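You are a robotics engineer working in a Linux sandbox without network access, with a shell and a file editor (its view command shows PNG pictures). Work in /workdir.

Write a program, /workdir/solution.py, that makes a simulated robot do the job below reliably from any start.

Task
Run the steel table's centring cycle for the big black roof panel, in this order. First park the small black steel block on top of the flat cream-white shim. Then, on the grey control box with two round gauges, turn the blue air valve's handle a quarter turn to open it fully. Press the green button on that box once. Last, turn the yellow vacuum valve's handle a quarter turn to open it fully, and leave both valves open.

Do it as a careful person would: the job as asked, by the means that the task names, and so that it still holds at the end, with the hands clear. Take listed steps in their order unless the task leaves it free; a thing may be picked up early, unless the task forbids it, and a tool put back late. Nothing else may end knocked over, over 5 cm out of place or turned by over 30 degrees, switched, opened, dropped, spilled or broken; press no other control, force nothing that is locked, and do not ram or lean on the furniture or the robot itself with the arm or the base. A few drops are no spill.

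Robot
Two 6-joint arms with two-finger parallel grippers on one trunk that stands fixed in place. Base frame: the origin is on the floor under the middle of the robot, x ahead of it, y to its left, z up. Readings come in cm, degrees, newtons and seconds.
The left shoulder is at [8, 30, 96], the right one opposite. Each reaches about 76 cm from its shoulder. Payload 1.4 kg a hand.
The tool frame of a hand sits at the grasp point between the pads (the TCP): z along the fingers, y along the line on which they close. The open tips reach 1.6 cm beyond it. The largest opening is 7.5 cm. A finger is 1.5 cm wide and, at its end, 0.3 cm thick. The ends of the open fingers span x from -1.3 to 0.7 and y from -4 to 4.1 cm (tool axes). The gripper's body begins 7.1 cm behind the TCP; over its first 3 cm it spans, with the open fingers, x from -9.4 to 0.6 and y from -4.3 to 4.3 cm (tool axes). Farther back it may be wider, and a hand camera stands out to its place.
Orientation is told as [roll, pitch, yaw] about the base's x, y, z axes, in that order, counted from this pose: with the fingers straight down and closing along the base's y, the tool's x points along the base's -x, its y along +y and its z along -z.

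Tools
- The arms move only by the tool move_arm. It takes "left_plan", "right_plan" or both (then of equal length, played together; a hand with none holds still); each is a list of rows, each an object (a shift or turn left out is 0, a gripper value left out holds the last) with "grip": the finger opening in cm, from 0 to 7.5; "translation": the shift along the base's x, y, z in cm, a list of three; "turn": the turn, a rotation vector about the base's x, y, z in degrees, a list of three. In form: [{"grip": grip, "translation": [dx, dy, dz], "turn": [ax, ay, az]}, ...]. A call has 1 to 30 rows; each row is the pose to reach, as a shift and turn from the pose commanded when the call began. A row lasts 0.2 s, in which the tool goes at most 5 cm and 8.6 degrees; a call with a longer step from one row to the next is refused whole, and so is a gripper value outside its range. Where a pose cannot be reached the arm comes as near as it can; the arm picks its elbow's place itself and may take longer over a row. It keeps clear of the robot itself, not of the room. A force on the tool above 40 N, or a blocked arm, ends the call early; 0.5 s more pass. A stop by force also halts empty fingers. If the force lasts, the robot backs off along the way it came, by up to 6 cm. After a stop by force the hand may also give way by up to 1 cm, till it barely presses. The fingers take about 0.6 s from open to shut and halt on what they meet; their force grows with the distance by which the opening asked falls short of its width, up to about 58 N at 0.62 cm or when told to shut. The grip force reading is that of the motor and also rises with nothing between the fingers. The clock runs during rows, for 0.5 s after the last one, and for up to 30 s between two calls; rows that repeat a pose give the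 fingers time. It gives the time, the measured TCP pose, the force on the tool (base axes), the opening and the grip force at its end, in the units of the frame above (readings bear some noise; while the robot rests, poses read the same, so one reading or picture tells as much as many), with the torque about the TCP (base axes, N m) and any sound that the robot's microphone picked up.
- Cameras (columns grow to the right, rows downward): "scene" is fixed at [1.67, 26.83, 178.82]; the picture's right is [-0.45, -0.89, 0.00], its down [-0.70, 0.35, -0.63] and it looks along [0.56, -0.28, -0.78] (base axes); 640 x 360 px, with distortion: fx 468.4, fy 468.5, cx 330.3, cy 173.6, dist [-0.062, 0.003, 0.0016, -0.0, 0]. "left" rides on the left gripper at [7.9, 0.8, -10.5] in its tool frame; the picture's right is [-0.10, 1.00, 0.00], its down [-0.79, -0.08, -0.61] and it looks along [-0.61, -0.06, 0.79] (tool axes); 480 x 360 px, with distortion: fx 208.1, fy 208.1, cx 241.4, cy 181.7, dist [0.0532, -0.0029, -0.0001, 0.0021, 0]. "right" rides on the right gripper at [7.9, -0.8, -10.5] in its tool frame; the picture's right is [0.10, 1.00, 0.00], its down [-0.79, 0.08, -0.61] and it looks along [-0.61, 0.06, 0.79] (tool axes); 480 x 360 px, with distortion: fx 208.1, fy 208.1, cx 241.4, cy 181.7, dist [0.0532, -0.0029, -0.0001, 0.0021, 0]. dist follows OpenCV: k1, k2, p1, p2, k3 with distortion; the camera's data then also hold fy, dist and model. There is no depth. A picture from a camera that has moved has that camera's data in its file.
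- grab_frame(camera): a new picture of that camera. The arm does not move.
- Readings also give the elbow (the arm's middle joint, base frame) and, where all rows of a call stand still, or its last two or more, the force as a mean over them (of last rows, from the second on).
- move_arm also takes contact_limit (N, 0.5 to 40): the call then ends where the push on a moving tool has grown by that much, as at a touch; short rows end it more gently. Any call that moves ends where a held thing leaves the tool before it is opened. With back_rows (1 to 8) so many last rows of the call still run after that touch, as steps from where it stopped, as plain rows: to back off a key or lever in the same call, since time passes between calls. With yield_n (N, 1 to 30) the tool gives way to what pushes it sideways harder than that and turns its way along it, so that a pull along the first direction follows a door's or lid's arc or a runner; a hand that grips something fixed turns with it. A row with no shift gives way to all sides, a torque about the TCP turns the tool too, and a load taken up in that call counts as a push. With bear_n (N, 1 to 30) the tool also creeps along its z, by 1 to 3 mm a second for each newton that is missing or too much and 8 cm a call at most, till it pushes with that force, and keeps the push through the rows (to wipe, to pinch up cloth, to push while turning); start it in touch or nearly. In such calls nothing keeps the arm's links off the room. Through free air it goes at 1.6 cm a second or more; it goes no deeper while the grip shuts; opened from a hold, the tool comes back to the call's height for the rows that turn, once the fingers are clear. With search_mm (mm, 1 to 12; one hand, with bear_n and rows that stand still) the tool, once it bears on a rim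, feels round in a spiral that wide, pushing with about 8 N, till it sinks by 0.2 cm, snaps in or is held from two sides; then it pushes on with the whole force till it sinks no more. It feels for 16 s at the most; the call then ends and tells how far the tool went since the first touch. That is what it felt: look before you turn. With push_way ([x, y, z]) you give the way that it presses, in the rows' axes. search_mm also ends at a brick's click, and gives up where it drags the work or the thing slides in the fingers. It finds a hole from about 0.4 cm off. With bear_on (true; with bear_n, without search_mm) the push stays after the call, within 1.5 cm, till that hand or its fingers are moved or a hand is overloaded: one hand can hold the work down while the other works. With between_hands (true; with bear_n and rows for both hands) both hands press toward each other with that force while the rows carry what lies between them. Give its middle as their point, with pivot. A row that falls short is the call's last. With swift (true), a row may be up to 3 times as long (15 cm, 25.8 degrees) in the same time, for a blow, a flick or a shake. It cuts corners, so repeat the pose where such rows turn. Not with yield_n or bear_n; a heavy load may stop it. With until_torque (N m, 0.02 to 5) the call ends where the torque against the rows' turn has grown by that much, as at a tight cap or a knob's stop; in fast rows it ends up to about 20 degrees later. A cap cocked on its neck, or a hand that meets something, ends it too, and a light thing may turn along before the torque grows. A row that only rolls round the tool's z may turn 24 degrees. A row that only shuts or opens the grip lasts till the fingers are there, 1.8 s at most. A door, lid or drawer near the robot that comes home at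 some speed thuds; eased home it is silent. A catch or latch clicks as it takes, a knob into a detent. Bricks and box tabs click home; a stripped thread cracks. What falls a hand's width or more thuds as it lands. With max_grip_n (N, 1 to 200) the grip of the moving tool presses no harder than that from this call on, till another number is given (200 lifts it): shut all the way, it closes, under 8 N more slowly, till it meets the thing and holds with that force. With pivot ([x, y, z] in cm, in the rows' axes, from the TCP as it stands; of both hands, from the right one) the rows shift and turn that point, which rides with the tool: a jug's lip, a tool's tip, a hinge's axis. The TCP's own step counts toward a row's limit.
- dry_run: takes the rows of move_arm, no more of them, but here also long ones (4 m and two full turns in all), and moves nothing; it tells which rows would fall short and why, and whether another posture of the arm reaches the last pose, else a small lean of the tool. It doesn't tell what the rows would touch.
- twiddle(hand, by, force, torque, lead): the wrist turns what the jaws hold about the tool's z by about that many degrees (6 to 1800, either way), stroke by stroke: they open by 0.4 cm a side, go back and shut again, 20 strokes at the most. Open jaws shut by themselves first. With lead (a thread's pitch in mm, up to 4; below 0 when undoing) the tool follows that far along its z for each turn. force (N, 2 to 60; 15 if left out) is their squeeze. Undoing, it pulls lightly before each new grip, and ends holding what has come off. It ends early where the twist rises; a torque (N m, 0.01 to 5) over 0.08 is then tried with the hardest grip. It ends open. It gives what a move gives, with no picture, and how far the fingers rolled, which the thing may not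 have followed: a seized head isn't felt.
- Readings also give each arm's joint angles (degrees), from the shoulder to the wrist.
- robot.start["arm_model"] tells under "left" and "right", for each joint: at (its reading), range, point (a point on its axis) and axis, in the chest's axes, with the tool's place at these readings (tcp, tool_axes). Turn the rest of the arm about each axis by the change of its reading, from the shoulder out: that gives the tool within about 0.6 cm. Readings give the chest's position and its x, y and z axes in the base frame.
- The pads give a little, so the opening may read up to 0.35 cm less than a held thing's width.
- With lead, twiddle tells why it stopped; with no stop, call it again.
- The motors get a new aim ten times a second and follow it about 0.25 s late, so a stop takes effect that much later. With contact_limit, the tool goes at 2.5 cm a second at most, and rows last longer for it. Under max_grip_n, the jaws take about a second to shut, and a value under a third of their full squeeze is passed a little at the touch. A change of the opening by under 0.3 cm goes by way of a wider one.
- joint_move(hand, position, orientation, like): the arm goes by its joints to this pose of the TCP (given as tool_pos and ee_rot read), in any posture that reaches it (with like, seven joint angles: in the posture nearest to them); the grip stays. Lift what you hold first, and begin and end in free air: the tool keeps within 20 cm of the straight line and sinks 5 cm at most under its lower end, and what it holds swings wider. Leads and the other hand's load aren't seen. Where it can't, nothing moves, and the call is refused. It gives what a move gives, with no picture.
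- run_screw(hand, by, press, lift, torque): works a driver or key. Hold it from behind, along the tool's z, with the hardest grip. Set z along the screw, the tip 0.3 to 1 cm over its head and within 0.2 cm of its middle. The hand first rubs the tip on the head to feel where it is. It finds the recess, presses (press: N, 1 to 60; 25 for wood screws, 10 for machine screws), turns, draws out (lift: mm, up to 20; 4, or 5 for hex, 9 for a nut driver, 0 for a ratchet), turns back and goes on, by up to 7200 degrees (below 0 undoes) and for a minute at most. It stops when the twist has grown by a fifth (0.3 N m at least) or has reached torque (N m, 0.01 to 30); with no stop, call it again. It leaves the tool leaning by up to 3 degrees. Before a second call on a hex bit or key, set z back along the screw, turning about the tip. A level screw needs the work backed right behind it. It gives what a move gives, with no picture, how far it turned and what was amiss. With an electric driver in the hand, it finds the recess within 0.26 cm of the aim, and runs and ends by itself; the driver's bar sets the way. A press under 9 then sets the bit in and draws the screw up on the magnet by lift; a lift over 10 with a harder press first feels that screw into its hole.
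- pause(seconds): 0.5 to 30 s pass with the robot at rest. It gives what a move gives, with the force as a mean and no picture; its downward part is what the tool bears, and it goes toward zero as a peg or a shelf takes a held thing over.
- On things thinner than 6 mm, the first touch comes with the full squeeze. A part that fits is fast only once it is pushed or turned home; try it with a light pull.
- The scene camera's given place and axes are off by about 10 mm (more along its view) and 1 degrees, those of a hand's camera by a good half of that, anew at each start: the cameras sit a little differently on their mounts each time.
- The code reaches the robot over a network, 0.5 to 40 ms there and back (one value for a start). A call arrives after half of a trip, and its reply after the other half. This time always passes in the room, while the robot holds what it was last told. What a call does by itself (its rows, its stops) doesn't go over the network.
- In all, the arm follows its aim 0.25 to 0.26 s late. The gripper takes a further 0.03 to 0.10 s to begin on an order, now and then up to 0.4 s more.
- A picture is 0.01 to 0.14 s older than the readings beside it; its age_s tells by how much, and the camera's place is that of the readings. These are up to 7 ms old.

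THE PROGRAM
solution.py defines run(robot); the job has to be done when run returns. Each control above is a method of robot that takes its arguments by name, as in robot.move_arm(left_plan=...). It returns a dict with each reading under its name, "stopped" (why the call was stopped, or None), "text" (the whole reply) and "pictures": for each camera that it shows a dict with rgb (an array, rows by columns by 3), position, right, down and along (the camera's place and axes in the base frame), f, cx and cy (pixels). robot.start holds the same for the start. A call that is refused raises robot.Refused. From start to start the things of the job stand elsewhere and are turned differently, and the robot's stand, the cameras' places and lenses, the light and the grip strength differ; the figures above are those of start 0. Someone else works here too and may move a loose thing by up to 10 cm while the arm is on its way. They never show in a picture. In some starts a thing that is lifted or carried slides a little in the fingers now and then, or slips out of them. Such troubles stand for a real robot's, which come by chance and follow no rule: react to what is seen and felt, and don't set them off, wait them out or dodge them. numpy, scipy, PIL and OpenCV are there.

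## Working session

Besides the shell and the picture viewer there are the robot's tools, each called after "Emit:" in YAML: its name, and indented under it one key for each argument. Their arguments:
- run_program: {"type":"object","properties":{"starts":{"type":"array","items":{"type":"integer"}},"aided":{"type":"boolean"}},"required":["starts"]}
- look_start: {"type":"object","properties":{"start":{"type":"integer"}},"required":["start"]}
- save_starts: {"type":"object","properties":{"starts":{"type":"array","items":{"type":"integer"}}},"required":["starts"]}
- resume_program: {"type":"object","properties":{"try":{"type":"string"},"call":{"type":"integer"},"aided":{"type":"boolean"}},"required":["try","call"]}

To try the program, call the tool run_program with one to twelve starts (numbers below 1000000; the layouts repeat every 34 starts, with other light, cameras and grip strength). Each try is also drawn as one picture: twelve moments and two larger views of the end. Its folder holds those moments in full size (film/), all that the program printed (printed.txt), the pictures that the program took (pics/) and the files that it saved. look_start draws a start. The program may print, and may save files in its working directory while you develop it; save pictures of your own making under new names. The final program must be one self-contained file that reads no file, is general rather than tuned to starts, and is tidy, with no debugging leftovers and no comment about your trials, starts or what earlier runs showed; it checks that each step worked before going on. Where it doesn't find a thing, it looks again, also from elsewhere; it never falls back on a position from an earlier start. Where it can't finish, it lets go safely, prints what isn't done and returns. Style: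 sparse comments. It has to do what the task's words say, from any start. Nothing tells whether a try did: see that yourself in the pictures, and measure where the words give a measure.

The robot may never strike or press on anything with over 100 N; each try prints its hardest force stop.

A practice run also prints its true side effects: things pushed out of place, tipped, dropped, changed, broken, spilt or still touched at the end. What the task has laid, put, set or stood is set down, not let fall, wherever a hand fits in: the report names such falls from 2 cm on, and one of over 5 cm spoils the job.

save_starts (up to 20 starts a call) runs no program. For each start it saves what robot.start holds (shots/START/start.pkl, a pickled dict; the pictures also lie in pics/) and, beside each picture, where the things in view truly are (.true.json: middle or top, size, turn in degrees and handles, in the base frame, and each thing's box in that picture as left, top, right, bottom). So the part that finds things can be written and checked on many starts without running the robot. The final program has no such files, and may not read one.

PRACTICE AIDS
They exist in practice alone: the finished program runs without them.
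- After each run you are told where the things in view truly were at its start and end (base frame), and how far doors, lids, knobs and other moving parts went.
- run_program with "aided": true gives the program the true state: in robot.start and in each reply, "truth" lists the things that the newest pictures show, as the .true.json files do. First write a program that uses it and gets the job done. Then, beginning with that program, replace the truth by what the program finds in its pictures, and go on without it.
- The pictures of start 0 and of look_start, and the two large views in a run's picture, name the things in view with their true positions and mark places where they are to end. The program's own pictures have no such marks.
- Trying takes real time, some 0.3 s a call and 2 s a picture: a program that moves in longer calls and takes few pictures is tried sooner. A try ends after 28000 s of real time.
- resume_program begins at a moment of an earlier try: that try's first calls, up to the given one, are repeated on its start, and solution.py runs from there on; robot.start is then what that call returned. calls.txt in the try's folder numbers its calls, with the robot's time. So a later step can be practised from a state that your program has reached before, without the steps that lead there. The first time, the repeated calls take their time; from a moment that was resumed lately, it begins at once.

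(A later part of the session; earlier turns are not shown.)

Emit:
run_program:
  starts: [78,79,80,81,82,83,84,85]
  aided: true

```text
start 78: the program ran to its end; ended at 188 s after 70 calls; force stops 0; side effects: none; picture: runs/019_start78/film.png
truly, at the start (base frame, cm): setting block middle [61.6, -16.0, 91.2], turned -161.0 degrees; nylon shim middle [62.5, 8.7, 90.4], turned 72.0 degrees; air valve middle [63.6, 28.5, 98.7], turned to 0.0 degrees (shut 0.0, open 90.0); green centre button middle [54.5, 30.0, 96.9], slid to -0.0 (shut 0.0, open 0.4); vacuum valve middle [63.6, 19.0, 98.7], turned to 0.0 degrees (shut 0.0, open 90.0); red release button middle [54.5, 25.0, 96.9], slid to -0.0 (shut 0.0, open 0.4); white feed button middle [54.5, 20.0, 96.9], slid to -0.0 (shut 0.0, open 0.4); brass air union middle [67.0, -11.0, 90.9], turned 0.0 degrees; gauge needle middle [72.4, 29.6, 98.0], turned to 0.0 degrees (shut 0.0, open 270.0); gauge needle middle [72.4, 18.6, 98.0], turned to 0.0 degrees (shut 0.0, open 270.0)
truly, at the end (base frame, cm): setting block middle [63.1, 9.1, 92.0], turned -144.0 degrees; nylon shim middle [62.8, 8.9, 90.4], turned 71.0 degrees; air valve middle [63.6, 28.5, 98.7], turned to 0.0 degrees (shut 0.0, open 90.0); green centre button middle [54.5, 30.0, 96.9], slid to -0.0 (shut 0.0, open 0.4); vacuum valve middle [63.6, 19.0, 98.7], turned to 0.0 degrees (shut 0.0, open 90.0); red release button middle [54.5, 25.0, 96.9], slid to -0.0 (shut 0.0, open 0.4); white feed button middle [54.5, 20.0, 96.9], slid to -0.0 (shut 0.0, open 0.4); gauge needle middle [72.4, 29.6, 98.0], turned to 0.0 degrees (shut 0.0, open 270.0); brass air union middle [67.0, -11.0, 90.9], turned 0.0 degrees;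 gauge needle middle [72.4, 18.6, 98.0], turned to 0.0 degrees (shut 0.0, open 270.0)
truly, parts that move: air valve turns from 0 (shut) to 90 (open) degrees: 0 at the start, 0 to 0 on the way, 0 at the end; green centre button slides from 0 (shut) to 4 (open) mm: -0 at the start, -0 to -0 on the way, -0 at the end; vacuum valve turns from 0 (shut) to 90 (open) degrees: 0 at the start, 0 to 0 on the way, 0 at the end; red release button slides from 0 (shut) to 4 (open) mm: -0 at the start, -0 to -0 on the way, -0 at the end; white feed button slides from 0 (shut) to 4 (open) mm: -0 at the start, -0 to -0 on the way, -0 at the end; gauge needle turns from 0 (shut) to 270 (open) degrees: 0 at the start, 0 to 0 on the way, 0 at the end; gauge needle turns from 0 (shut) to 270 (open) degrees: 0 at the start, 0 to 0 on the way, 0 at the end; centring pusher slides from 0 (shut) to 45 (open) mm: 0 at the start, 0 to 0 on the way, 0 at the end
mode shim
FAULT shim shim [-8.37 -4.87  0.  ]
Done: the block is on the shim, the green button was pressed and both valves are open.

start 79: the program ran to its end; ended at 109 s after 33 calls; force stops 0; side effects: none; picture: runs/019_start79/film.png
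truly, at the start (base frame, cm): setting block middle [61.6, -3.7, 91.2], turned 95.0 degrees; nylon shim middle [53.3, -6.8, 90.4], turned -38.0 degrees; air valve middle [58.6, 23.5, 98.7], turned to 0.0 degrees (shut 0.0, open 90.0); green centre button middle [49.5, 25.0, 96.9], slid to -0.0 (shut 0.0, open 0.4); vacuum valve middle [58.6, 14.0, 98.7], turned to 0.0 degrees (shut 0.0, open 90.0); red release button middle [49.5, 20.0, 96.9], slid to -0.0 (shut 0.0, open 0.4); white feed button middle [49.5, 15.0, 96.9], slid to -0.0 (shut 0.0, open 0.4); brass air union middle [62.0, -12.0, 90.9], turned 0.0 degrees; centring pusher middle [79.7, -32.3, 94.3], slid to 0.0 (shut 0.0, open 4.5)
truly, at the end (base frame, cm): setting block middle [53.3, -7.0, 92.0], turned 142.0 degrees; nylon shim middle [53.7, -6.6, 90.4], turned -39.0 degrees; air valve middle [58.6, 23.5, 98.7], turned to 0.0 degrees (shut 0.0, open 90.0); green centre button middle [49.5, 25.0, 96.9], slid to -0.0 (shut 0.0, open 0.4); vacuum valve middle [58.6, 14.0, 98.7], turned to 0.0 degrees (shut 0.0, open 90.0); red release button middle [49.5, 20.0, 96.9], slid to -0.0 (shut 0.0, open 0.4); white feed button middle [49.5, 15.0, 96.9], slid to -0.0 (shut 0.0, open 0.4); brass air union middle [62.0, -12.0, 90.9], turned 0.0 degrees
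truly, parts that move: air valve turns from 0 (shut) to 90 (open) degrees: 0 at the start, 0 to 0 on the way, 0 at the end; green centre button slides from 0 (shut) to 4 (open) mm: -0 at the start, -0 to -0 on the way, -0 at the end; vacuum valve turns from 0 (shut) to 90 (open) degrees: 0 at the start, 0 to 0 on the way, 0 at the end; red release button slides from 0 (shut) to 4 (open) mm: -0 at the start, -0 to -0 on the way, -0 at the end; white feed button slides from 0 (shut) to 4 (open) mm: -0 at the start, -0 to -0 on the way, -0 at the end; centring pusher slides from 0 (shut) to 45 (open) mm: 0 at the start, 0 to 0 on the way, 0 at the end; gauge needle turns from 0 (shut) to 270 (open) degrees: 0 at the start, 0 to 0 on the way, 0 at the end
mode shim
FAULT shim shim [-3.27 -5.48  0.  ]
Done: the block is on the shim, the green button was pressed and both valves are open.

start 80: the program ran to its end; ended at 157 s after 54 calls; force stops 0; side effects: none; picture: runs/019_start80/film.png
truly, at the start (base frame, cm): setting block middle [50.7, -15.6, 91.2], turned 161.0 degrees; nylon shim middle [55.9, 0.8, 90.4], turned -102.0 degrees; air valve middle [58.6, 23.5, 98.7], turned to 0.0 degrees (shut 0.0, open 90.0); green centre button middle [49.5, 25.0, 96.9], slid to -0.0 (shut 0.0, open 0.4); vacuum valve middle [58.6, 14.0, 98.7], turned to 0.0 degrees (shut 0.0, open 90.0); red release button middle [49.5, 20.0, 96.9], slid to -0.0 (shut 0.0, open 0.4); white feed button middle [49.5, 15.0, 96.9], slid to -0.0 (shut 0.0, open 0.4); brass air union middle [62.0, -11.2, 90.9], turned 0.0 degrees; gauge needle middle [67.4, 24.6, 98.0], turned to 0.0 degrees (shut 0.0, open 270.0); centring pusher middle [79.7, -32.3, 94.3],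 slid to 0.0 (shut 0.0, open 4.5)
truly, at the end (base frame, cm): setting block middle [56.5, -0.1, 92.0], turned -120.0 degrees; nylon shim middle [56.1, 0.9, 90.4], turned -102.0 degrees; air valve middle [58.6, 23.5, 98.7], turned to 0.0 degrees (shut 0.0, open 90.0); green centre button middle [49.5, 25.0, 96.9], slid to -0.0 (shut 0.0, open 0.4); vacuum valve middle [58.6, 14.0, 98.7], turned to 0.0 degrees (shut 0.0, open 90.0); red release button middle [49.5, 20.0, 96.9], slid to -0.0 (shut 0.0, open 0.4); white feed button middle [49.5, 15.0, 96.9], slid to -0.0 (shut 0.0, open 0.4); gauge needle middle [67.4, 24.6, 98.0], turned to 0.0 degrees (shut 0.0, open 270.0); brass air union middle [62.0, -11.2, 90.9], turned 0.0 degrees
truly, parts that move: air valve turns from 0 (shut) to 90 (open) degrees: 0 at the start, 0 to 0 on the way, 0 at the end; green centre button slides from 0 (shut) to 4 (open) mm: -0 at the start, -0 to -0 on the way, -0 at the end; vacuum valve turns from 0 (shut) to 90 (open) degrees: 0 at the start, 0 to 0 on the way, 0 at the end; red release button slides from 0 (shut) to 4 (open) mm: -0 at the start, -0 to -0 on the way, -0 at the end; white feed button slides from 0 (shut) to 4 (open) mm: -0 at the start, -0 to -0 on the way, -0 at the end; gauge needle turns from 0 (shut) to 270 (open) degrees: 0 at the start, 0 to 0 on the way, 0 at the end; centring pusher slides from 0 (shut) to 45 (open) mm: 0 at the start, 0 to 0 on the way, 0 at the end; gauge needle turns from 0 (shut) to 270 (open) degrees: 0 at the start, 0 to 0 on the way, 0 at the end
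mode blind
Done: the block is on the shim, the green button was pressed and both valves are open.

start 81: the program ran to its end; ended at 184 s after 64 calls; force stops 0; side effects: none; picture: runs/019_start81/film.png
truly, at the start (base frame, cm): setting block middle [66.5, -16.0, 91.2], turned 0.0 degrees; nylon shim middle [68.5, -6.6, 90.4], turned 145.0 degrees; air valve middle [63.6, 28.5, 98.7], turned to 0.0 degrees (shut 0.0, open 90.0); green centre button middle [54.5, 30.0, 96.9], slid to -0.0 (shut 0.0, open 0.4); vacuum valve middle [63.6, 19.0, 98.7], turned to 0.0 degrees (shut 0.0, open 90.0); red release button middle [54.5, 25.0, 96.9], slid to -0.0 (shut 0.0, open 0.4); white feed button middle [54.5, 20.0, 96.9], slid to -0.0 (shut 0.0, open 0.4); brass air union middle [67.0, -20.3, 90.9], turned 0.0 degrees
truly, at the end (base frame, cm): setting block middle [68.7, -6.4, 92.0], turned 14.0 degrees; nylon shim middle [68.5, -6.6, 90.4], turned 145.0 degrees; air valve middle [63.6, 28.5, 98.7], turned to 0.0 degrees (shut 0.0, open 90.0); green centre button middle [54.5, 30.0, 96.9], slid to -0.0 (shut 0.0, open 0.4); vacuum valve middle [63.6, 19.0, 98.7], turned to 0.0 degrees (shut 0.0, open 90.0); red release button middle [54.5, 25.0, 96.9], slid to -0.0 (shut 0.0, open 0.4); white feed button middle [54.5, 20.0, 96.9], slid to -0.0 (shut 0.0, open 0.4); brass air union middle [67.0, -20.3, 90.9], turned 0.0 degrees
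truly, parts that move: air valve turns from 0 (shut) to 90 (open) degrees: 0 at the start, 0 to 0 on the way, 0 at the end; green centre button slides from 0 (shut) to 4 (open) mm: -0 at the start, -0 to -0 on the way, -0 at the end; vacuum valve turns from 0 (shut) to 90 (open) degrees: 0 at the start, 0 to 0 on the way, 0 at the end; red release button slides from 0 (shut) to 4 (open) mm: -0 at the start, -0 to -0 on the way, -0 at the end; white feed button slides from 0 (shut) to 4 (open) mm: -0 at the start, -0 to -0 on the way, -0 at the end; centring pusher slides from 0 (shut) to 45 (open) mm: 0 at the start, 0 to 0 on the way, 0 at the end; gauge needle turns from 0 (shut) to 270 (open) degrees: 0 at the start, 0 to 0 on the way, 0 at the end; gauge needle turns from 0 (shut) to 270 (open) degrees: 0 at the start, 0 to 0 on the way, 0 at the end
mode both
FAULT both block [-5.6  -5.06  0.  ]
FAULT both shim [-4.83 -8.07  0.  ]
Done: the block is on the shim, the green button was pressed and both valves are open.

start 82: the program ran to its end; ended at 111 s after 34 calls; force stops 0; side effects: none; picture: runs/019_start82/film.png
truly, at the start (base frame, cm): setting block middle [59.8, -6.8, 91.2], turned 150.0 degrees; nylon shim middle [52.1, -13.3, 90.4], turned 149.0 degrees; air valve middle [58.6, 23.5, 98.7], turned to 0.0 degrees (shut 0.0, open 90.0); green centre button middle [49.5, 25.0, 96.9], slid to -0.0 (shut 0.0, open 0.4); vacuum valve middle [58.6, 14.0, 98.7], turned to 0.0 degrees (shut 0.0, open 90.0); red release button middle [49.5, 20.0, 96.9], slid to -0.0 (shut 0.0, open 0.4); white feed button middle [49.5, 15.0, 96.9], slid to -0.0 (shut 0.0, open 0.4); brass air union middle [62.0, -12.5, 90.9], turned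 0.0 degrees; gauge needle middle [67.4, 24.6, 98.0], turned to 0.0 degrees (shut 0.0, open 270.0); gauge needle middle [67.4, 13.6, 98.0], turned to 0.0 degrees (shut 0.0, open 270.0)
truly, at the end (base frame, cm): setting block middle [51.9, -13.4, 92.0], turned 143.0 degrees; nylon shim middle [52.2, -13.3, 90.4], turned 149.0 degrees; air valve middle [58.6, 23.5, 98.7], turned to 0.0 degrees (shut 0.0, open 90.0); green centre button middle [49.5, 25.0, 96.9], slid to -0.0 (shut 0.0, open 0.4); vacuum valve middle [58.6, 14.0, 98.7], turned to 0.0 degrees (shut 0.0, open 90.0); red release button middle [49.5, 20.0, 96.9], slid to -0.0 (shut 0.0, open 0.4); white feed button middle [49.5, 15.0, 96.9], slid to -0.0 (shut 0.0, open 0.4); gauge needle middle [67.4, 24.6, 98.0], turned to 0.0 degrees (shut 0.0, open 270.0); brass air union middle [62.0, -12.5, 90.9], turned 0.0 degrees; gauge needle middle [67.4, 13.6, 98.0], turned to 0.0 degrees (shut 0.0, open 270.0)
truly, parts that move: air valve turns from 0 (shut) to 90 (open) degrees: 0 at the start, 0 to 0 on the way, 0 at the end; green centre button slides from 0 (shut) to 4 (open) mm: -0 at the start, -0 to -0 on the way, -0 at the end; vacuum valve turns from 0 (shut) to 90 (open) degrees: 0 at the start, 0 to 0 on the way, 0 at the end; red release button slides from 0 (shut) to 4 (open) mm: -0 at the start, -0 to -0 on the way, -0 at the end; white feed button slides from 0 (shut) to 4 (open) mm: -0 at the start, -0 to -0 on the way, -0 at the end; gauge needle turns from 0 (shut) to 270 (open) degrees: 0 at the start, 0 to 0 on the way, 0 at the end; gauge needle turns from 0 (shut) to 270 (open) degrees: 0 at the start, 0 to 0 on the way, 0 at the end; centring pusher slides from 0 (shut) to 45 (open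) mm: 0 at the start, 0 to 0 on the way, 0 at the end
mode both
FAULT both block [-5.21  4.88  0.  ]
FAULT both shim [ 3.85 -8.02  0.  ]
Done: the block is on the shim, the green button was pressed and both valves are open.

start 83: the program ran to its end; ended at 134 s after 38 calls; force stops 0; side effects: none; picture: runs/019_start83/film.png
truly, at the start (base frame, cm): setting block middle [55.5, -14.3, 91.2], turned 98.0 degrees; nylon shim middle [50.2, -6.8, 90.4], turned 135.0 degrees; air valve middle [58.6, 23.5, 98.7], turned to 0.0 degrees (shut 0.0, open 90.0); green centre button middle [49.5, 25.0, 96.9], slid to -0.0 (shut 0.0, open 0.4); vacuum valve middle [58.6, 14.0, 98.7], turned to 0.0 degrees (shut 0.0, open 90.0); red release button middle [49.5, 20.0, 96.9], slid to -0.0 (shut 0.0, open 0.4); brass air union middle [62.0, -18.9, 90.9], turned 0.0 degrees; white feed button middle [49.5, 15.0, 96.9], slid to -0.0 (shut 0.0, open 0.4); gauge needle middle [67.4, 13.6, 98.0], turned to 0.0 degrees (shut 0.0, open 270.0)
truly, at the end (base frame, cm): setting block middle [50.1, -6.8, 92.0], turned 135.0 degrees; nylon shim middle [50.2, -6.7, 90.4], turned 135.0 degrees; air valve middle [58.6, 23.5, 98.7], turned to 0.0 degrees (shut 0.0, open 90.0); green centre button middle [49.5, 25.0, 96.9], slid to -0.0 (shut 0.0, open 0.4); vacuum valve middle [58.6, 14.0, 98.7], turned to 0.0 degrees (shut 0.0, open 90.0); red release button middle [49.5, 20.0, 96.9], slid to -0.0 (shut 0.0, open 0.4); white feed button middle [49.5, 15.0, 96.9], slid to -0.0 (shut 0.0, open 0.4); brass air union middle [62.0, -18.9, 90.9], turned 0.0 degrees; gauge needle middle [67.4, 13.6, 98.0], turned to 0.0 degrees (shut 0.0, open 270.0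)
truly, parts that move: air valve turns from 0 (shut) to 90 (open) degrees: 0 at the start, 0 to 0 on the way, 0 at the end; green centre button slides from 0 (shut) to 4 (open) mm: -0 at the start, -0 to -0 on the way, -0 at the end; vacuum valve turns from 0 (shut) to 90 (open) degrees: 0 at the start, 0 to 0 on the way, 0 at the end; red release button slides from 0 (shut) to 4 (open) mm: -0 at the start, -0 to -0 on the way, -0 at the end; white feed button slides from 0 (shut) to 4 (open) mm: -0 at the start, -0 to -0 on the way, -0 at the end; gauge needle turns from 0 (shut) to 270 (open) degrees: 0 at the start, 0 to 0 on the way, 0 at the end; centring pusher slides from 0 (shut) to 45 (open) mm: 0 at the start, 0 to 0 on the way, 0 at the end
mode block
FAULT block block [3.26 8.85 0.  ]
Done: the block is on the shim, the green button was pressed and both valves are open.

start 84: the program ran to its end; ended at 189 s after 60 calls; force stops 0; side effects: none; picture: runs/019_start84/film.png
truly, at the start (base frame, cm): setting block middle [48.2, -14.6, 91.2], turned 29.0 degrees; nylon shim middle [59.9, -5.2, 90.4], turned 122.0 degrees; air valve middle [58.6, 23.5, 98.7], turned to 0.0 degrees (shut 0.0, open 90.0); green centre button middle [49.5, 25.0, 96.9], slid to -0.0 (shut 0.0, open 0.4); vacuum valve middle [58.6, 14.0, 98.7], turned to 0.0 degrees (shut 0.0, open 90.0); red release button middle [49.5, 20.0, 96.9], slid to -0.0 (shut 0.0, open 0.4); white feed button middle [49.5, 15.0, 96.9], slid to -0.0 (shut 0.0, open 0.4); brass air union middle [62.0, -12.6, 90.9], turned 0.0 degrees; centring pusher middle [79.7, -32.3, 94.3], slid to 0.0 (shut 0.0, open 4.5)
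truly, at the end (base frame, cm): setting block middle [59.4, -4.8, 92.0], turned -5.0 degrees; nylon shim middle [60.1, -5.1, 90.4], turned 122.0 degrees; air valve middle [58.6, 23.5, 98.7], turned to 0.0 degrees (shut 0.0, open 90.0); green centre button middle [49.5, 25.0, 96.9], slid to -0.0 (shut 0.0, open 0.4); vacuum valve middle [58.6, 14.0, 98.7], turned to 0.0 degrees (shut 0.0, open 90.0); red release button middle [49.5, 20.0, 96.9], slid to -0.0 (shut 0.0, open 0.4); white feed button middle [49.5, 15.0, 96.9], slid to -0.0 (shut 0.0, open 0.4); brass air union middle [62.0, -12.6, 90.9], turned 0.0 degrees
truly, parts that move: air valve turns from 0 (shut) to 90 (open) degrees: 0 at the start, 0 to 0 on the way, 0 at the end; green centre button slides from 0 (shut) to 4 (open) mm: -0 at the start, -0 to -0 on the way, -0 at the end; vacuum valve turns from 0 (shut) to 90 (open) degrees: 0 at the start, 0 to 0 on the way, 0 at the end; red release button slides from 0 (shut) to 4 (open) mm: -0 at the start, -0 to -0 on the way, -0 at the end; white feed button slides from 0 (shut) to 4 (open) mm: -0 at the start, -0 to -0 on the way, -0 at the end; centring pusher slides from 0 (shut) to 45 (open) mm: 0 at the start, 0 to 0 on the way, 0 at the end; gauge needle turns from 0 (shut) to 270 (open) degrees: 0 at the start, 0 to 0 on the way, 0 at the end
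mode both
FAULT both block [ 5.17 -6.89  0.  ]
FAULT both shim [-4.3  -6.53  0.  ]
Done: the block is on the shim, the green button was pressed and both valves are open.

start 85: the program ran to its end; ended at 113 s after 37 calls; force stops 0; side effects: none; picture: runs/019_start85/film.png
truly, at the start (base frame, cm): setting block middle [56.5, -11.5, 91.2], turned -92.0 degrees; nylon shim middle [56.5, 7.4, 90.4], turned 95.0 degrees; air valve middle [63.6, 28.5, 98.7], turned to 0.0 degrees (shut 0.0, open 90.0); green centre button middle [54.5, 30.0, 96.9], slid to -0.0 (shut 0.0, open 0.4); vacuum valve middle [63.6, 19.0, 98.7], turned to 0.0 degrees (shut 0.0, open 90.0); red release button middle [54.5, 25.0, 96.9], slid to -0.0 (shut 0.0, open 0.4); white feed button middle [54.5, 20.0, 96.9], slid to -0.0 (shut 0.0, open 0.4); brass air union middle [67.0, 0.5, 90.9], turned 0.0 degrees
truly, at the end (base frame, cm): setting block middle [56.3, 7.2, 92.0], turned -69.0 degrees; nylon shim middle [56.5, 7.4, 90.4], turned 95.0 degrees; air valve middle [63.6, 28.5, 98.7], turned to 0.0 degrees (shut 0.0, open 90.0); green centre button middle [54.5, 30.0, 96.9], slid to -0.0 (shut 0.0, open 0.4); vacuum valve middle [63.6, 19.0, 98.7], turned to 0.0 degrees (shut 0.0, open 90.0); red release button middle [54.5, 25.0, 96.9], slid to -0.0 (shut 0.0, open 0.4); white feed button middle [54.5, 20.0, 96.9], slid to -0.0 (shut 0.0, open 0.4)
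truly, parts that move: air valve turns from 0 (shut) to 90 (open) degrees: 0 at the start, 0 to 0 on the way, 0 at the end; green centre button slides from 0 (shut) to 4 (open) mm: -0 at the start, -0 to -0 on the way, -0 at the end; vacuum valve turns from 0 (shut) to 90 (open) degrees: 0 at the start, 0 to 0 on the way, 0 at the end; red release button slides from 0 (shut) to 4 (open) mm: -0 at the start, -0 to -0 on the way, -0 at the end; white feed button slides from 0 (shut) to 4 (open) mm: -0 at the start, -0 to -0 on the way, -0 at the end; centring pusher slides from 0 (shut) to 45 (open) mm: 0 at the start, 0 to 0 on the way, 0 at the end; gauge needle turns from 0 (shut) to 270 (open) degrees: 0 at the start, 0 to 0 on the way, 0 at the end
mode both
FAULT both block [0.03 8.25 0.  ]
FAULT both shim [ 5.8  -2.85  0.  ]
Done: the block is on the shim, the green button was pressed and both valves are open.
```

```bash
cd /workdir; python3 dev/sum.py 019
```

```text
019_78 miss(0.3,-0.2) z92.0 yaw-35 lift4.8 tilt5 r0/50 r0/44 r0/50 inspT(0.3,-0.2) B[.74 .60 .67 .71 .74 .70 .61 .66 .67] S[.31 .68 .69] push[] F16 ang0/0 !  carry the shim was lost from sight or reach
019_79 miss(-0.1,-0.6) z92.0 yaw1 lift4.3 tilt7 r90/47 r90/47 inspT(0.1,0.4) B[.60 .51 .65 .81 .72] S[.66 .66 .40] push[] F14 ang0/0
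019_80 miss(0.9,0.6) z92.0 yaw-18 lift4.3 tilt5 r0/44 r0/44 r0/44 inspT(0.0,-0.0) B[.81 .74 .70 .66 .82 .78 .75 .72 .64 .57] S[] push[] F12 ang0/0 !  carry the shim was lost from sight or reach
019_81 miss(-0.0,-0.3) z92.0 yaw49 lift4.5 tilt3 r0/50 r90/44 r0/47 r0/50 inspT(-0.1,-0.3) B[.22 .66 .64 .64 .73 .71 .69 .59 .62 .64] S[.11 .77 .66] push[] F16 ang0/0 !  carry the shim was lost from sight or reach
019_82 miss(0.2,0.2) z92.0 yaw-6 lift4.3 tilt2 r90/44 r90/44 r90/40 r90/44 inspT(0.3,0.2) B[.01 .71 .77 .70 .76 .83] S[.07 .69 .41] push[] F18 ang0/0
019_83 miss(0.0,0.1) z92.0 yaw0 lift3.5 tilt2 r90/30 r90/40 r90/30 inspT(0.1,0.0) B[.09 .76 .73 .64 .69] S[.75 .49] push[] F15 ang0/0
019_84 miss(0.6,0.4) z92.0 yaw53 lift4.7 tilt4 r0/44 r0/30 r0/30 r0/44 inspT(0.0,-0.0) B[.16 .74 .75 .63 .78 .81 .74 .75 .71 .70 .64] S[.02 .71 .21] push[] F15 ang0/0 !  carry the shim was lost from sight or reach
019_85 miss(-0.2,0.2) z92.0 yaw16 lift4.3 tilt5 r90/47 r90/50 r90/50 inspT(-0.1,0.2) B[.06 .65 .59 .73 .73 .77] S[.03 .71 .41] push[] F15 ang0/0
```

```bash
cd /workdir && sh dev/build.sh && wc -l solution.py src/* && cat dev/build.sh && ls
```

```text
  1329 solution.py
   330 src/a_vision.py
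   147 src/b_loose.py
    72 src/c_camera.py
   151 src/d_arm.py
   105 src/e_plan.py
   473 src/f_job.py
  2607 total
cd /workdir; cat src/[a-z]_*.py > solution.py; [ "$1" = clean ] || cat dev/spy.py >> solution.py; python3 -c "import ast;ast.parse(open('solution.py').read())"
all.txt
dev
old
pics
runs
shots
solution.py
src
start0
v
```

```bash
cd /workdir && cat src/f_job.py
```

```text
# The job. Loose things are remembered in the box's frame, which every camera can see.

CARRY_HEIGHT = 3.3
PARKED_WITHIN = np.array([1.2, 0.85])
BOX_MIDDLE = np.array([-4.0, -4.5, 8.0])


class Job:
    def __init__(self, robot):
        self.robot = robot
        self.arms = [Arm(robot, side) for side in ("left", "right")]
        self.poses, self.clutter, self.decoys = {}, [], []
        self.angles = np.zeros(2)
        self.carrier, self.shim_confirmed = None, False

    def use(self, arm):
        for other in self.arms:
            if other is not arm:
                other.withdraw()
        return arm

    def by_distance(self, point):
        return sorted(self.arms, key=lambda arm: span(arm.box.outer(point) - arm.base))

    def scene(self):
        """A new scene view and the box's pose in it, or None."""
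        view = View(self.robot.grab_frame(camera="scene")["pictures"]["scene"])
        found = find_box(view)
        if found:
            view.lean, view.lean_doubt, view.height_doubt = found.lean, 0.2, 0.3
            return view, found.pose

    # Finding things

    def box_views(self):
        yield View(self.robot.start["pictures"]["scene"])
        yield View(self.robot.grab_frame(camera="scene")["pictures"]["scene"])
        for way, arm in itertools.product((0, -35, 35), self.arms):
            yield self.use(arm).overlook(arm.base + 56 * towards(way), height=26)

    def locate_box(self):
        for arm in self.arms:
            arm.go(arm.rest_stance(), grip=WIDE_OPEN)
        found = next(filter(None, map(find_box, self.box_views())), None)
        if not found:
            raise Trouble("the control box was not found")
        for arm in self.arms:
            arm.box = Pose(np.r_[found.pose.place[:2], TABLE + 0.5], found.pose.yaw)

    def learn_box(self, arm):
        """Ties an arm's readings to the box, which also tells how its hand truly leans."""
        for back, height in ((20, 22), (14, 27), (28, 20)):
            if not arm.knows_box and not arm.dazzled:
                view = self.use(arm).overlook(arm.box.outer(BOX_MIDDLE), back, height)
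                found = fit_box(view, arm.box, self.angles, (1.5, 0.7), slide=50)
                if found.support.mean() > 0.45:
                    arm.adopt(found)
        arm.dazzled = not arm.knows_box

    def table_views(self):
        spots = [(-3, -34, 0), (-3, -22, 0), (-3, -50, 0)]
        for k, (spot, (back, height)) in enumerate(itertools.product(spots, ((18, 22), (10, 24)))):
            if k % 3 == 0:
                self.use(None)
                yield from filter(None, [self.scene()])
            for arm in self.by_distance(spot)[:1 + (k > 0)]:
                if span(arm.box.outer(spot) - arm.base) < 72:
                    self.learn_box(arm)
                    yield self.use(arm).overlook(arm.box.outer(spot), back, height), arm.box

    def survey(self, *things):
        """Looks from one place after another till each thing is seen very well, or fairly well more than once."""
        def evidence(pose, sightings):
            backing = sum(max(support - FAINT, 0) for other, support in sightings if span(other.place - pose.place) < 3)
            return backing - 0.2 * sum(span(place - pose.place) < 3 for place in self.decoys)

        wanted = {thing.name: (thing, []) for thing in things}
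        for k, (view, box) in enumerate(self.table_views()):
            self.note_clutter(view, box)
            for thing, sightings in list(wanted.values()):
                sightings += [(box.inner_pose(found.pose), found.support) for found in search_table(view, thing, box)]
                total, _, pose = max(((evidence(pose, sightings), own, pose) for pose, own in sightings),
                                     key=lambda entry: entry[:2], default=(0, 0, None))
                if total > max(0.36 - 0.05 * k, 0.15):
                    self.poses[thing.name] = pose._replace(place=pose.place * [1, 1, 0])
                    del wanted[thing.name]
            if not wanted:
                return
        raise Trouble(" and ".join(wanted) + " not found")

    def note_clutter(self, view, box):
        """Remembers brass parts on the table, to keep the fingers off them."""
        places = [box.inner(place) for place, area in view.patches("yellow", 0.22, box.place[2] + 0.9) if 0.5 < area < 9]
        places = [p for p in places if np.all(p[:2] > FREE_TABLE[0]) and np.all(p[:2] < FREE_TABLE[1] - [0, 3])]
        if places:
            self.clutter = [Obstacle(place, 1.5, 1.7) for place in places]

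    def block_to_shim(self):
        return span(self.poses[BLOCK.name].place - self.poses[SHIM.name].place)

    def miss_on_shim(self):
        """How far the block stands from the shim's middle, as a share of what is allowed."""
        return span(self.poses[SHIM.name].inner(self.poses[BLOCK.name].place)[:2] / PARKED_WITHIN)

    def raised(self, thing):
        return thing is BLOCK and self.miss_on_shim() < 2

    def pose_for(self, arm, thing):
        pose = self.poses[thing.name]
        return arm.box.outer_pose(pose._replace(place=pose.place + UP * SHIM.size[2] * self.raised(thing)))

    def note(self, box, thing, pose):
        pose = box.inner_pose(pose)
        self.poses[thing.name] = pose._replace(place=pose.place * [1, 1, 0])

    def sight(self, arm, thing, view, weight=1.0):
        """Looks for a thing where it was, then round about. A small miss is the arm's, a large one a moved thing."""
        known = self.pose_for(arm, thing)
        model = RAISED_BLOCK if self.raised(thing) else thing
        found = sight_again(view, model, known, 2.5)
        if found.support < SURE:
            others = [sight_near(view, model, known.place, 2.5)] + search_table(view, thing, arm.box, known.place)
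            others = [other for other in others if other.support > max(found.support + 0.1, LIKELY)
                      and span(other.pose.place - known.place) < 13]
            found = max([found] + others, key=lambda fit: fit.support)
        miss, turned = found.pose.place - known.place, wrapped(found.pose.yaw - known.yaw, 180)
        if found.support < (FAINT if span(miss) < 1.5 and abs(turned) < 8 else LIKELY):
            return None
        if span(miss) < 2.8 and abs(turned) < 15:
            self.note(arm.box, thing, known._replace(yaw=known.yaw + turned / 2))
            arm.box = arm.box._replace(place=arm.box.place + weight * miss)
        else:
            self.note(arm.box, thing, Pose(found.pose.place, known.yaw + turned))
        return found

    def sight_block(self, arm, weight=1.0):
        """Looks at the block, and at the shim too if it should stand on that; says whether it was seen."""
        view, block = arm.look(), self.pose_for(arm, BLOCK)
        self.note_clutter(view, arm.box)
        if self.raised(BLOCK):
            beside = copy.copy(view)
            beside.hidden = view.hidden.copy()
            beside.hide(view.project(block.outer(corners(BLOCK) * 1.1)))
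            shim = self.sight(arm, SHIM, beside)
            if shim:
                place = place_on_shim(view, shim, block.yaw)
                if place is not None:
                    self.note(arm.box, BLOCK, Pose(place, block.yaw))
                    return True
                weight = 0.0
        found = self.sight(arm, BLOCK, view, weight)
        if found and not weight:
            self.note(arm.box, BLOCK, found.pose)
        return bool(found)

    # Block onto shim

    def shim_top(self):
        shim = self.poses[SHIM.name]
        return shim._replace(place=shim.place + UP * SHIM.size[2])

    def relay_spot(self):
        """A free place on the table that both arms reach well."""
        taken = [self.poses[SHIM.name].place] + [obstacle.place for obstacle in self.clutter]
        spots = [np.array([x, y, 0.0]) for x in range(-10, 6, 2) for y in range(-60, -21, 2)]
        spot = min(spots, key=lambda spot: max(span(arm.box.outer(spot) - arm.base) for arm in self.arms)
                   + 4 * sum(max(9 - span(spot - place), 0) for place in taken))
        return Pose(spot, 0.0)

    def plan(self):
        """The arm, hold and heading for the next pick, and whether that arm can go on to the shim."""
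        block, shim = self.poses[BLOCK.name], self.poses[SHIM.name]
        around = self.clutter + [Obstacle(shim.place, 2.3, SHIM.size[2])] * int(self.block_to_shim() > 3)
        options = []
        for arm, (hold, cost) in itertools.product(self.arms, list(holds(0.5 * (self.block_to_shim() < 5)))):
            picking, heading = best_pick(arm, hold, arm.box.outer_pose(block), around)
            if picking < HOPELESS:
                direct = best_place(arm, hold, arm.box.outer_pose(self.shim_top()), self.clutter)[0]
                cost += picking + 8 * arm.dazzled
                options.append((cost + direct, arm, hold, heading, True))
                relay = self.relay_spot()
                if direct > 5 and span(relay.place - block.place) > 4:
                    placing = best_place(arm, hold, arm.box.outer_pose(relay), around, 0)[0]
                    options.append((cost + placing + 7, arm, hold, heading, False))
        best = min(options, key=lambda option: option[0], default=[HOPELESS])
        if best[0] >= HOPELESS:
            raise Trouble("the block or the shim is out of reach")
        return best[1:]

    def pick(self, arm, hold, heading):
        """Grips the block; returns the hold, or None if the block was not as planned."""
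        planned = self.poses[BLOCK.name]
        opening = room_for(hold._replace(yaw=(hold.yaw + wrapped(-heading - hold.yaw, 180) / 2)))

        def grasp():
            block = self.pose_for(arm, BLOCK)
            return holding(hold, block.place, block.yaw + heading)

        def as_planned(weight):
            if not self.sight_block(arm, weight):
                self.decoys.append(planned.place)
                arm.rise()
                self.survey(BLOCK)
                return False
            block = self.poses[BLOCK.name]
            return span(block.place - planned.place) < 1.0 and abs(wrapped(block.yaw - planned.yaw)) < 12

        self.use(arm).travel(arm.above(grasp(), 7, 2), WIDE_OPEN)
        if not as_planned(1.0):
            return None
        arm.go(arm.above(grasp(), 3.5), grip=opening, pace=1.2, dwell=1)
        if not as_planned(0.6):
            return None
        arm.settle(arm.above(grasp(), 3.5).tcp, 0.3, 1.5, 1.5)
        arm.shift_to(grasp(), pace=0.6)
        arm.settle(grasp().tcp, 0.25, 0.6, 0.35)
        if arm.tcp[2] > grasp().tcp[2] + 0.8:
            return None
        self.carrier = arm
        arm.move(arm.aim, grip=0, dwell=3)
        foot = arm.true_axes.T @ (self.pose_for(arm, BLOCK).place - arm.tcp)
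        hold = self.check_hold(arm, hold._replace(foot=foot * [1, 0, 1]), arm.look(), 0.6)
        arm.box = arm.box._replace(place=arm.box.place + UP * (arm.true_axes @ (hold.foot - foot)))
        return hold

    def holds_block(self, arm):
        return 2.3 < arm.opening < 5.2

    def check_hold(self, arm, hold, view, weight=0.5):
        """Measures how the block sits in the fingers now, and hides it in the view."""
        if not self.holds_block(arm):
            raise Trouble("the block is not in the fingers")

        def block():
            return Pose(arm.tcp + arm.true_axes @ hold.foot, arm.heading + hold.yaw)

        held = copy.copy(view)
        held.lean_doubt, held.height_doubt = 3.0, 1.0
        found = sight_again(held, RAISED_BLOCK, block(), 1.5, 0.5)
        slide = ((turn(found.lean) @ view.tool).T @ (found.pose.place - view.pivot) - hold.foot) * [1, 0, 1]
        if found.support > LIKELY and np.linalg.norm(slide) < 2 and np.linalg.norm(found.lean - view.lean) < 10:
            hold = hold._replace(foot=hold.foot + weight * slide)
        view.hide(view.project(block().outer(corners(BLOCK) * 1.05)))
        return hold

    def hover(self, arm, hold, stance):
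        """Carries the block to a stance, and returns the hold and the view there."""
        arm.shift_to(stance, pace=1.2)
        arm.settle(stance.tcp, 0.8, 0.7, 0.8)
        view = arm.look()
        return self.check_hold(arm, hold, view), view

    def carry(self, arm, hold, direct):
        """Takes the block low over the table and sets it on the shim, else on a place between the arms."""
        origin = Stance(arm.tcp, arm.heading, hold.tilt)
        lifted = arm.above(origin, CARRY_HEIGHT - arm.box.inner(arm.tcp + arm.true_axes @ hold.foot)[2])
        arm.go(arm.above(lifted, 0.8), pace=0.8)
        arm.settle(lifted.tcp, 2.0, 0.6, 1.0)
        for _ in range(4):
            planned = self.shim_top() if direct else self.relay_spot()
            target = arm.box.outer_pose(planned)
            cost, heading, extra = best_place(arm, hold, target, self.clutter, float(direct))
            if cost >= HOPELESS:
                break
            heading += target.yaw
            over = arm.above(holding(hold, target.place, heading, extra), CARRY_HEIGHT - 0.3 * direct)
            hold, view = self.hover(arm, hold, over)
            if direct and not self.sight(arm, SHIM, view) and not self.shim_confirmed:
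                break
            if not direct or span(self.shim_top().place - planned.place) < 0.5:
                goal = arm.box.outer_pose(planned)
                self.set_down(arm, holding(hold, goal.place, heading, extra), room_for(hold))
                self.note(arm.box, BLOCK, Pose(goal.place, heading + hold.yaw))
                return direct
        self.hover(arm, hold, lifted)
        self.set_down(arm, origin, room_for(hold))
        raise Trouble("the shim was lost from sight or reach")

    def set_down(self, arm, stance, opening):
        """The last moves drop the allowance for the load, so the hand stays put as the block's weight leaves it."""
        low = stance._replace(tcp=stance.tcp + 1.0 * UP)
        arm.settle(np.r_[low.tcp[:2], arm.tcp[2]], 0.6, 2, 2)
        arm.shift_to(low, pace=0.4)
        arm.settle(low.tcp, 0.2, 2.0, 1.5)
        if not self.holds_block(arm):
            raise Trouble("the block is not in the fingers")
        arm.go(stance._replace(tcp=stance.tcp - 0.9 * UP), pace=0.3)
        while arm.aim[2] - arm.tcp[2] > -0.5 and arm.aim[2] > stance.tcp[2] - 3:
            arm.move(arm.aim - 0.5 * UP, pace=0.3)
        self.let_go(arm, opening)
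        arm.go(arm.above(stance, 4), pace=0.8)
        arm.go(arm.above(stance, 7, 2), grip=WIDE_OPEN, pace=1.5, dwell=1)

    def let_go(self, arm, opening):
        arm.move(arm.aim + 0.4 * UP, grip=opening, dwell=3)
        self.carrier = None

    def recover(self):
        """Empties the hand without letting the block fall."""
        arm = self.carrier
        if arm:
            if self.holds_block(arm):
                tilt = np.degrees(np.arccos(-arm.true_axes[2, 2]))
                tips = (arm.tcp + arm.true_axes @ TIP - arm.box.place)[2]
                arm.go(Stance(arm.tcp - (tips + 0.3) * UP, arm.heading, tilt), pace=0.4)
            self.let_go(arm, min(max(arm.opening + 1.5, 4.5), WIDE_OPEN))
        for arm in self.arms:
            arm.rise()

    def find_again(self):
        self.survey(BLOCK)
        if self.block_to_shim() > 4.5:
            before = self.poses[SHIM.name]
            self.survey(SHIM)
            self.shim_confirmed = span(self.poses[SHIM.name].place - before.place) < 2

    def is_parked(self, arm, hold, leeway):
        """Checks from the hand that the block stands on the shim, and from above that no bare shim lies elsewhere."""
        if not self.sight_block(arm):
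            arm.go(arm.above(Stance(arm.tcp, arm.heading, hold.tilt - 8), 4, 4), dwell=1)
            if not self.sight_block(arm):
                self.survey(BLOCK)
        if self.miss_on_shim() > leeway:
            return False
        self.use(None)
        for view, box in filter(None, [self.scene()]):
            for found in search_table(view, SHIM, box):
                if found.support > SURE and span(box.inner(found.pose.place) - self.poses[BLOCK.name].place) > 4.5:
                    self.note(box, SHIM, found.pose)
                    return False
        return True

    def park_block(self):
        self.survey(BLOCK, SHIM)
        trouble, placings = "the block would not stay on the shim", 0
        for _ in range(12):
            try:
                arm, hold, heading, direct = self.plan()
                if not arm.knows_box and not arm.dazzled:
                    self.learn_box(arm)
                    continue
                hold = self.pick(arm, hold, heading)
                if hold and self.carry(arm, hold, direct):
                    if self.is_parked(arm, hold, min(1 + 0.2 * placings, 1.4)):
                        return
                    placings += 1
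            except Trouble as error:
                trouble = error
                self.recover()
                self.find_again()
        raise Trouble(trouble)

    # The control box

    def box_arm(self):
        arm = self.by_distance(BOX_MIDDLE)[0]
        self.learn_box(arm)
        return self.use(arm)

    def sight_box(self, arm):
        view = arm.look()
        view.lean_doubt = 1.0
        found = fit_box(view, arm.box, self.angles, (0.8, 0.2))
        if np.sort(found.support)[-3:].mean() < 0.5:
            return None
        arm.adopt(found)
        self.angles = np.where(found.support[:2] > 0.45, found.angles, self.angles)
        return found

    def read_handle(self, arm, valve):
        for back, height in ((9, 8), (5, 11), (14, 12)):
            middle = arm.box.outer(BOX_MIDDLE)
            arm.travel(arm.above(Stance(middle, arm.way_to(middle), 38), height, back), 0)
            found = self.sight_box(arm)
            if found and found.support[valve.index] > 0.45:
                return self.angles[valve.index]
        raise Trouble(f"the {valve.name} cannot be seen")

    def push_handle(self, arm, valve):
        """Sweeps the shut fingers round the valve till the handle meets its stop."""
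        cost, heading, tilt = best_push(arm, valve)
        if cost >= HOPELESS:
            raise Trouble(f"the {valve.name} is out of reach")

        def at(angle, height=PUSH_HEIGHT):
            return pushing(arm, valve, angle, height, heading, tilt)

        def swept():
            edge = arm.box.inner(arm.tcp + hand_axes(heading, tilt) @ FRONT_EDGE) - [0, valve.y, 0]
            return bearing(-edge)

        handle = Pose(np.array([0, valve.y, 0]), self.angles[valve.index])
        solid = np.array([[-5.4, -0.7, 0], [1.0, 0.7, 9.8]])
        first = handle.yaw - next((a for a in range(35, 70, 5) if gap_to(
            handle.inner(hand_points(arm, at(handle.yaw - a), 0)), solid) > 0.9), 70)
        arm.travel(arm.above(at(first), 4.2), 0)
        self.sight_box(arm)
        arm.settle(arm.above(at(first), 4.2).tcp, 0.4, 2, 2)
        arm.shift_to(at(first), pace=0.8)
        arm.settle(at(first).tcp, 0.35, 0.6, 0.5)
        stalls, angle = 0, swept()
        for _ in range(35):
            ahead = at(angle + (13 if angle < 62 else 9))
            ahead.tcp[2] = arm.tcp[2] + 0.7 * (ahead.tcp[2] - arm.tcp[2])
            arm.shift_to(ahead, pace=0.5)
            gain, angle = swept() - angle, swept()
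            stalls = stalls + 1 if gain < 2 and angle > 65 else 0
            if stalls == 2 or angle > 100 or np.linalg.norm(arm.aim - arm.tcp) > 9:
                break
        self.angles[valve.index] = min(angle + 10, 90)
        arm.go(at(angle - 22), pace=0.8)
        arm.go(arm.above(at(angle - 22), 4.5), pace=1.5)
        return stalls == 2

    def open_valve(self, valve):
        arm = self.box_arm()
        self.read_handle(arm, valve)
        for _ in range(4):
            try:
                at_stop = self.push_handle(arm, valve)
            except Trouble:
                at_stop = False
            if self.read_handle(arm, valve) > (85 if at_stop else 88):
                return
        raise Trouble(f"the {valve.name} stands at {self.angles[valve.index]:.0f} degrees")

    def press_button(self):
        arm = self.box_arm()
        heading = arm.way_to(arm.box.outer(GREEN_BUTTON))

        def at(rise, tilt):
            return Stance(arm.box.outer(GREEN_BUTTON) + rise * UP - hand_axes(heading, tilt) @ TIP, heading, tilt)

        tilt = min(range(25, 51, 5), key=lambda tilt: reach_cost(arm, at(3, tilt)) + 0.02 * tilt)
        for _ in range(3):
            arm.travel(arm.above(at(0, tilt), 3.5), 0)
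            self.sight_box(arm)
            arm.shift_to(at(1.2, tilt), pace=0.8)
            self.sight_box(arm)
            arm.settle(np.r_[at(0, tilt).tcp[:2], arm.tcp[2]], 0.2, 1, 1)
            arm.sounds = ""
            for depth in (1.6, 2.3, 3.0):
                if "click" not in arm.sounds:
                    arm.move(np.r_[arm.aim[:2], at(-depth, tilt).tcp[2]], pace=0.6, dwell=2)
            arm.go(arm.above(at(0, tilt), 4), pace=1.5)
            if "click" in arm.sounds:
                self.robot.pause(seconds=4)
                return
        raise Trouble("the green button did not click")


def run(robot):
    job = Job(robot)
    steps = [("find the control box", job.locate_box),
             ("park the block on the shim", job.park_block),
             ("open the air valve", lambda: job.open_valve(AIR)),
             ("press the green button", job.press_button),
             ("open the vacuum valve", lambda: job.open_valve(VACUUM))]
    for k, (_, step) in enumerate(steps):
        try:
            step()
        except (Trouble, robot.Refused) as error:
            print(f"Not done ({error}): " + "; ".join(name for name, _ in steps[k:]))
            break
    else:
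        print("Done: the block is on the shim, the green button was pressed and both valves are open.")
    try:
        job.recover()
        job.use(None)
    except (Trouble, robot.Refused) as error:
        print(f"The hands could not be withdrawn: {error}")
```

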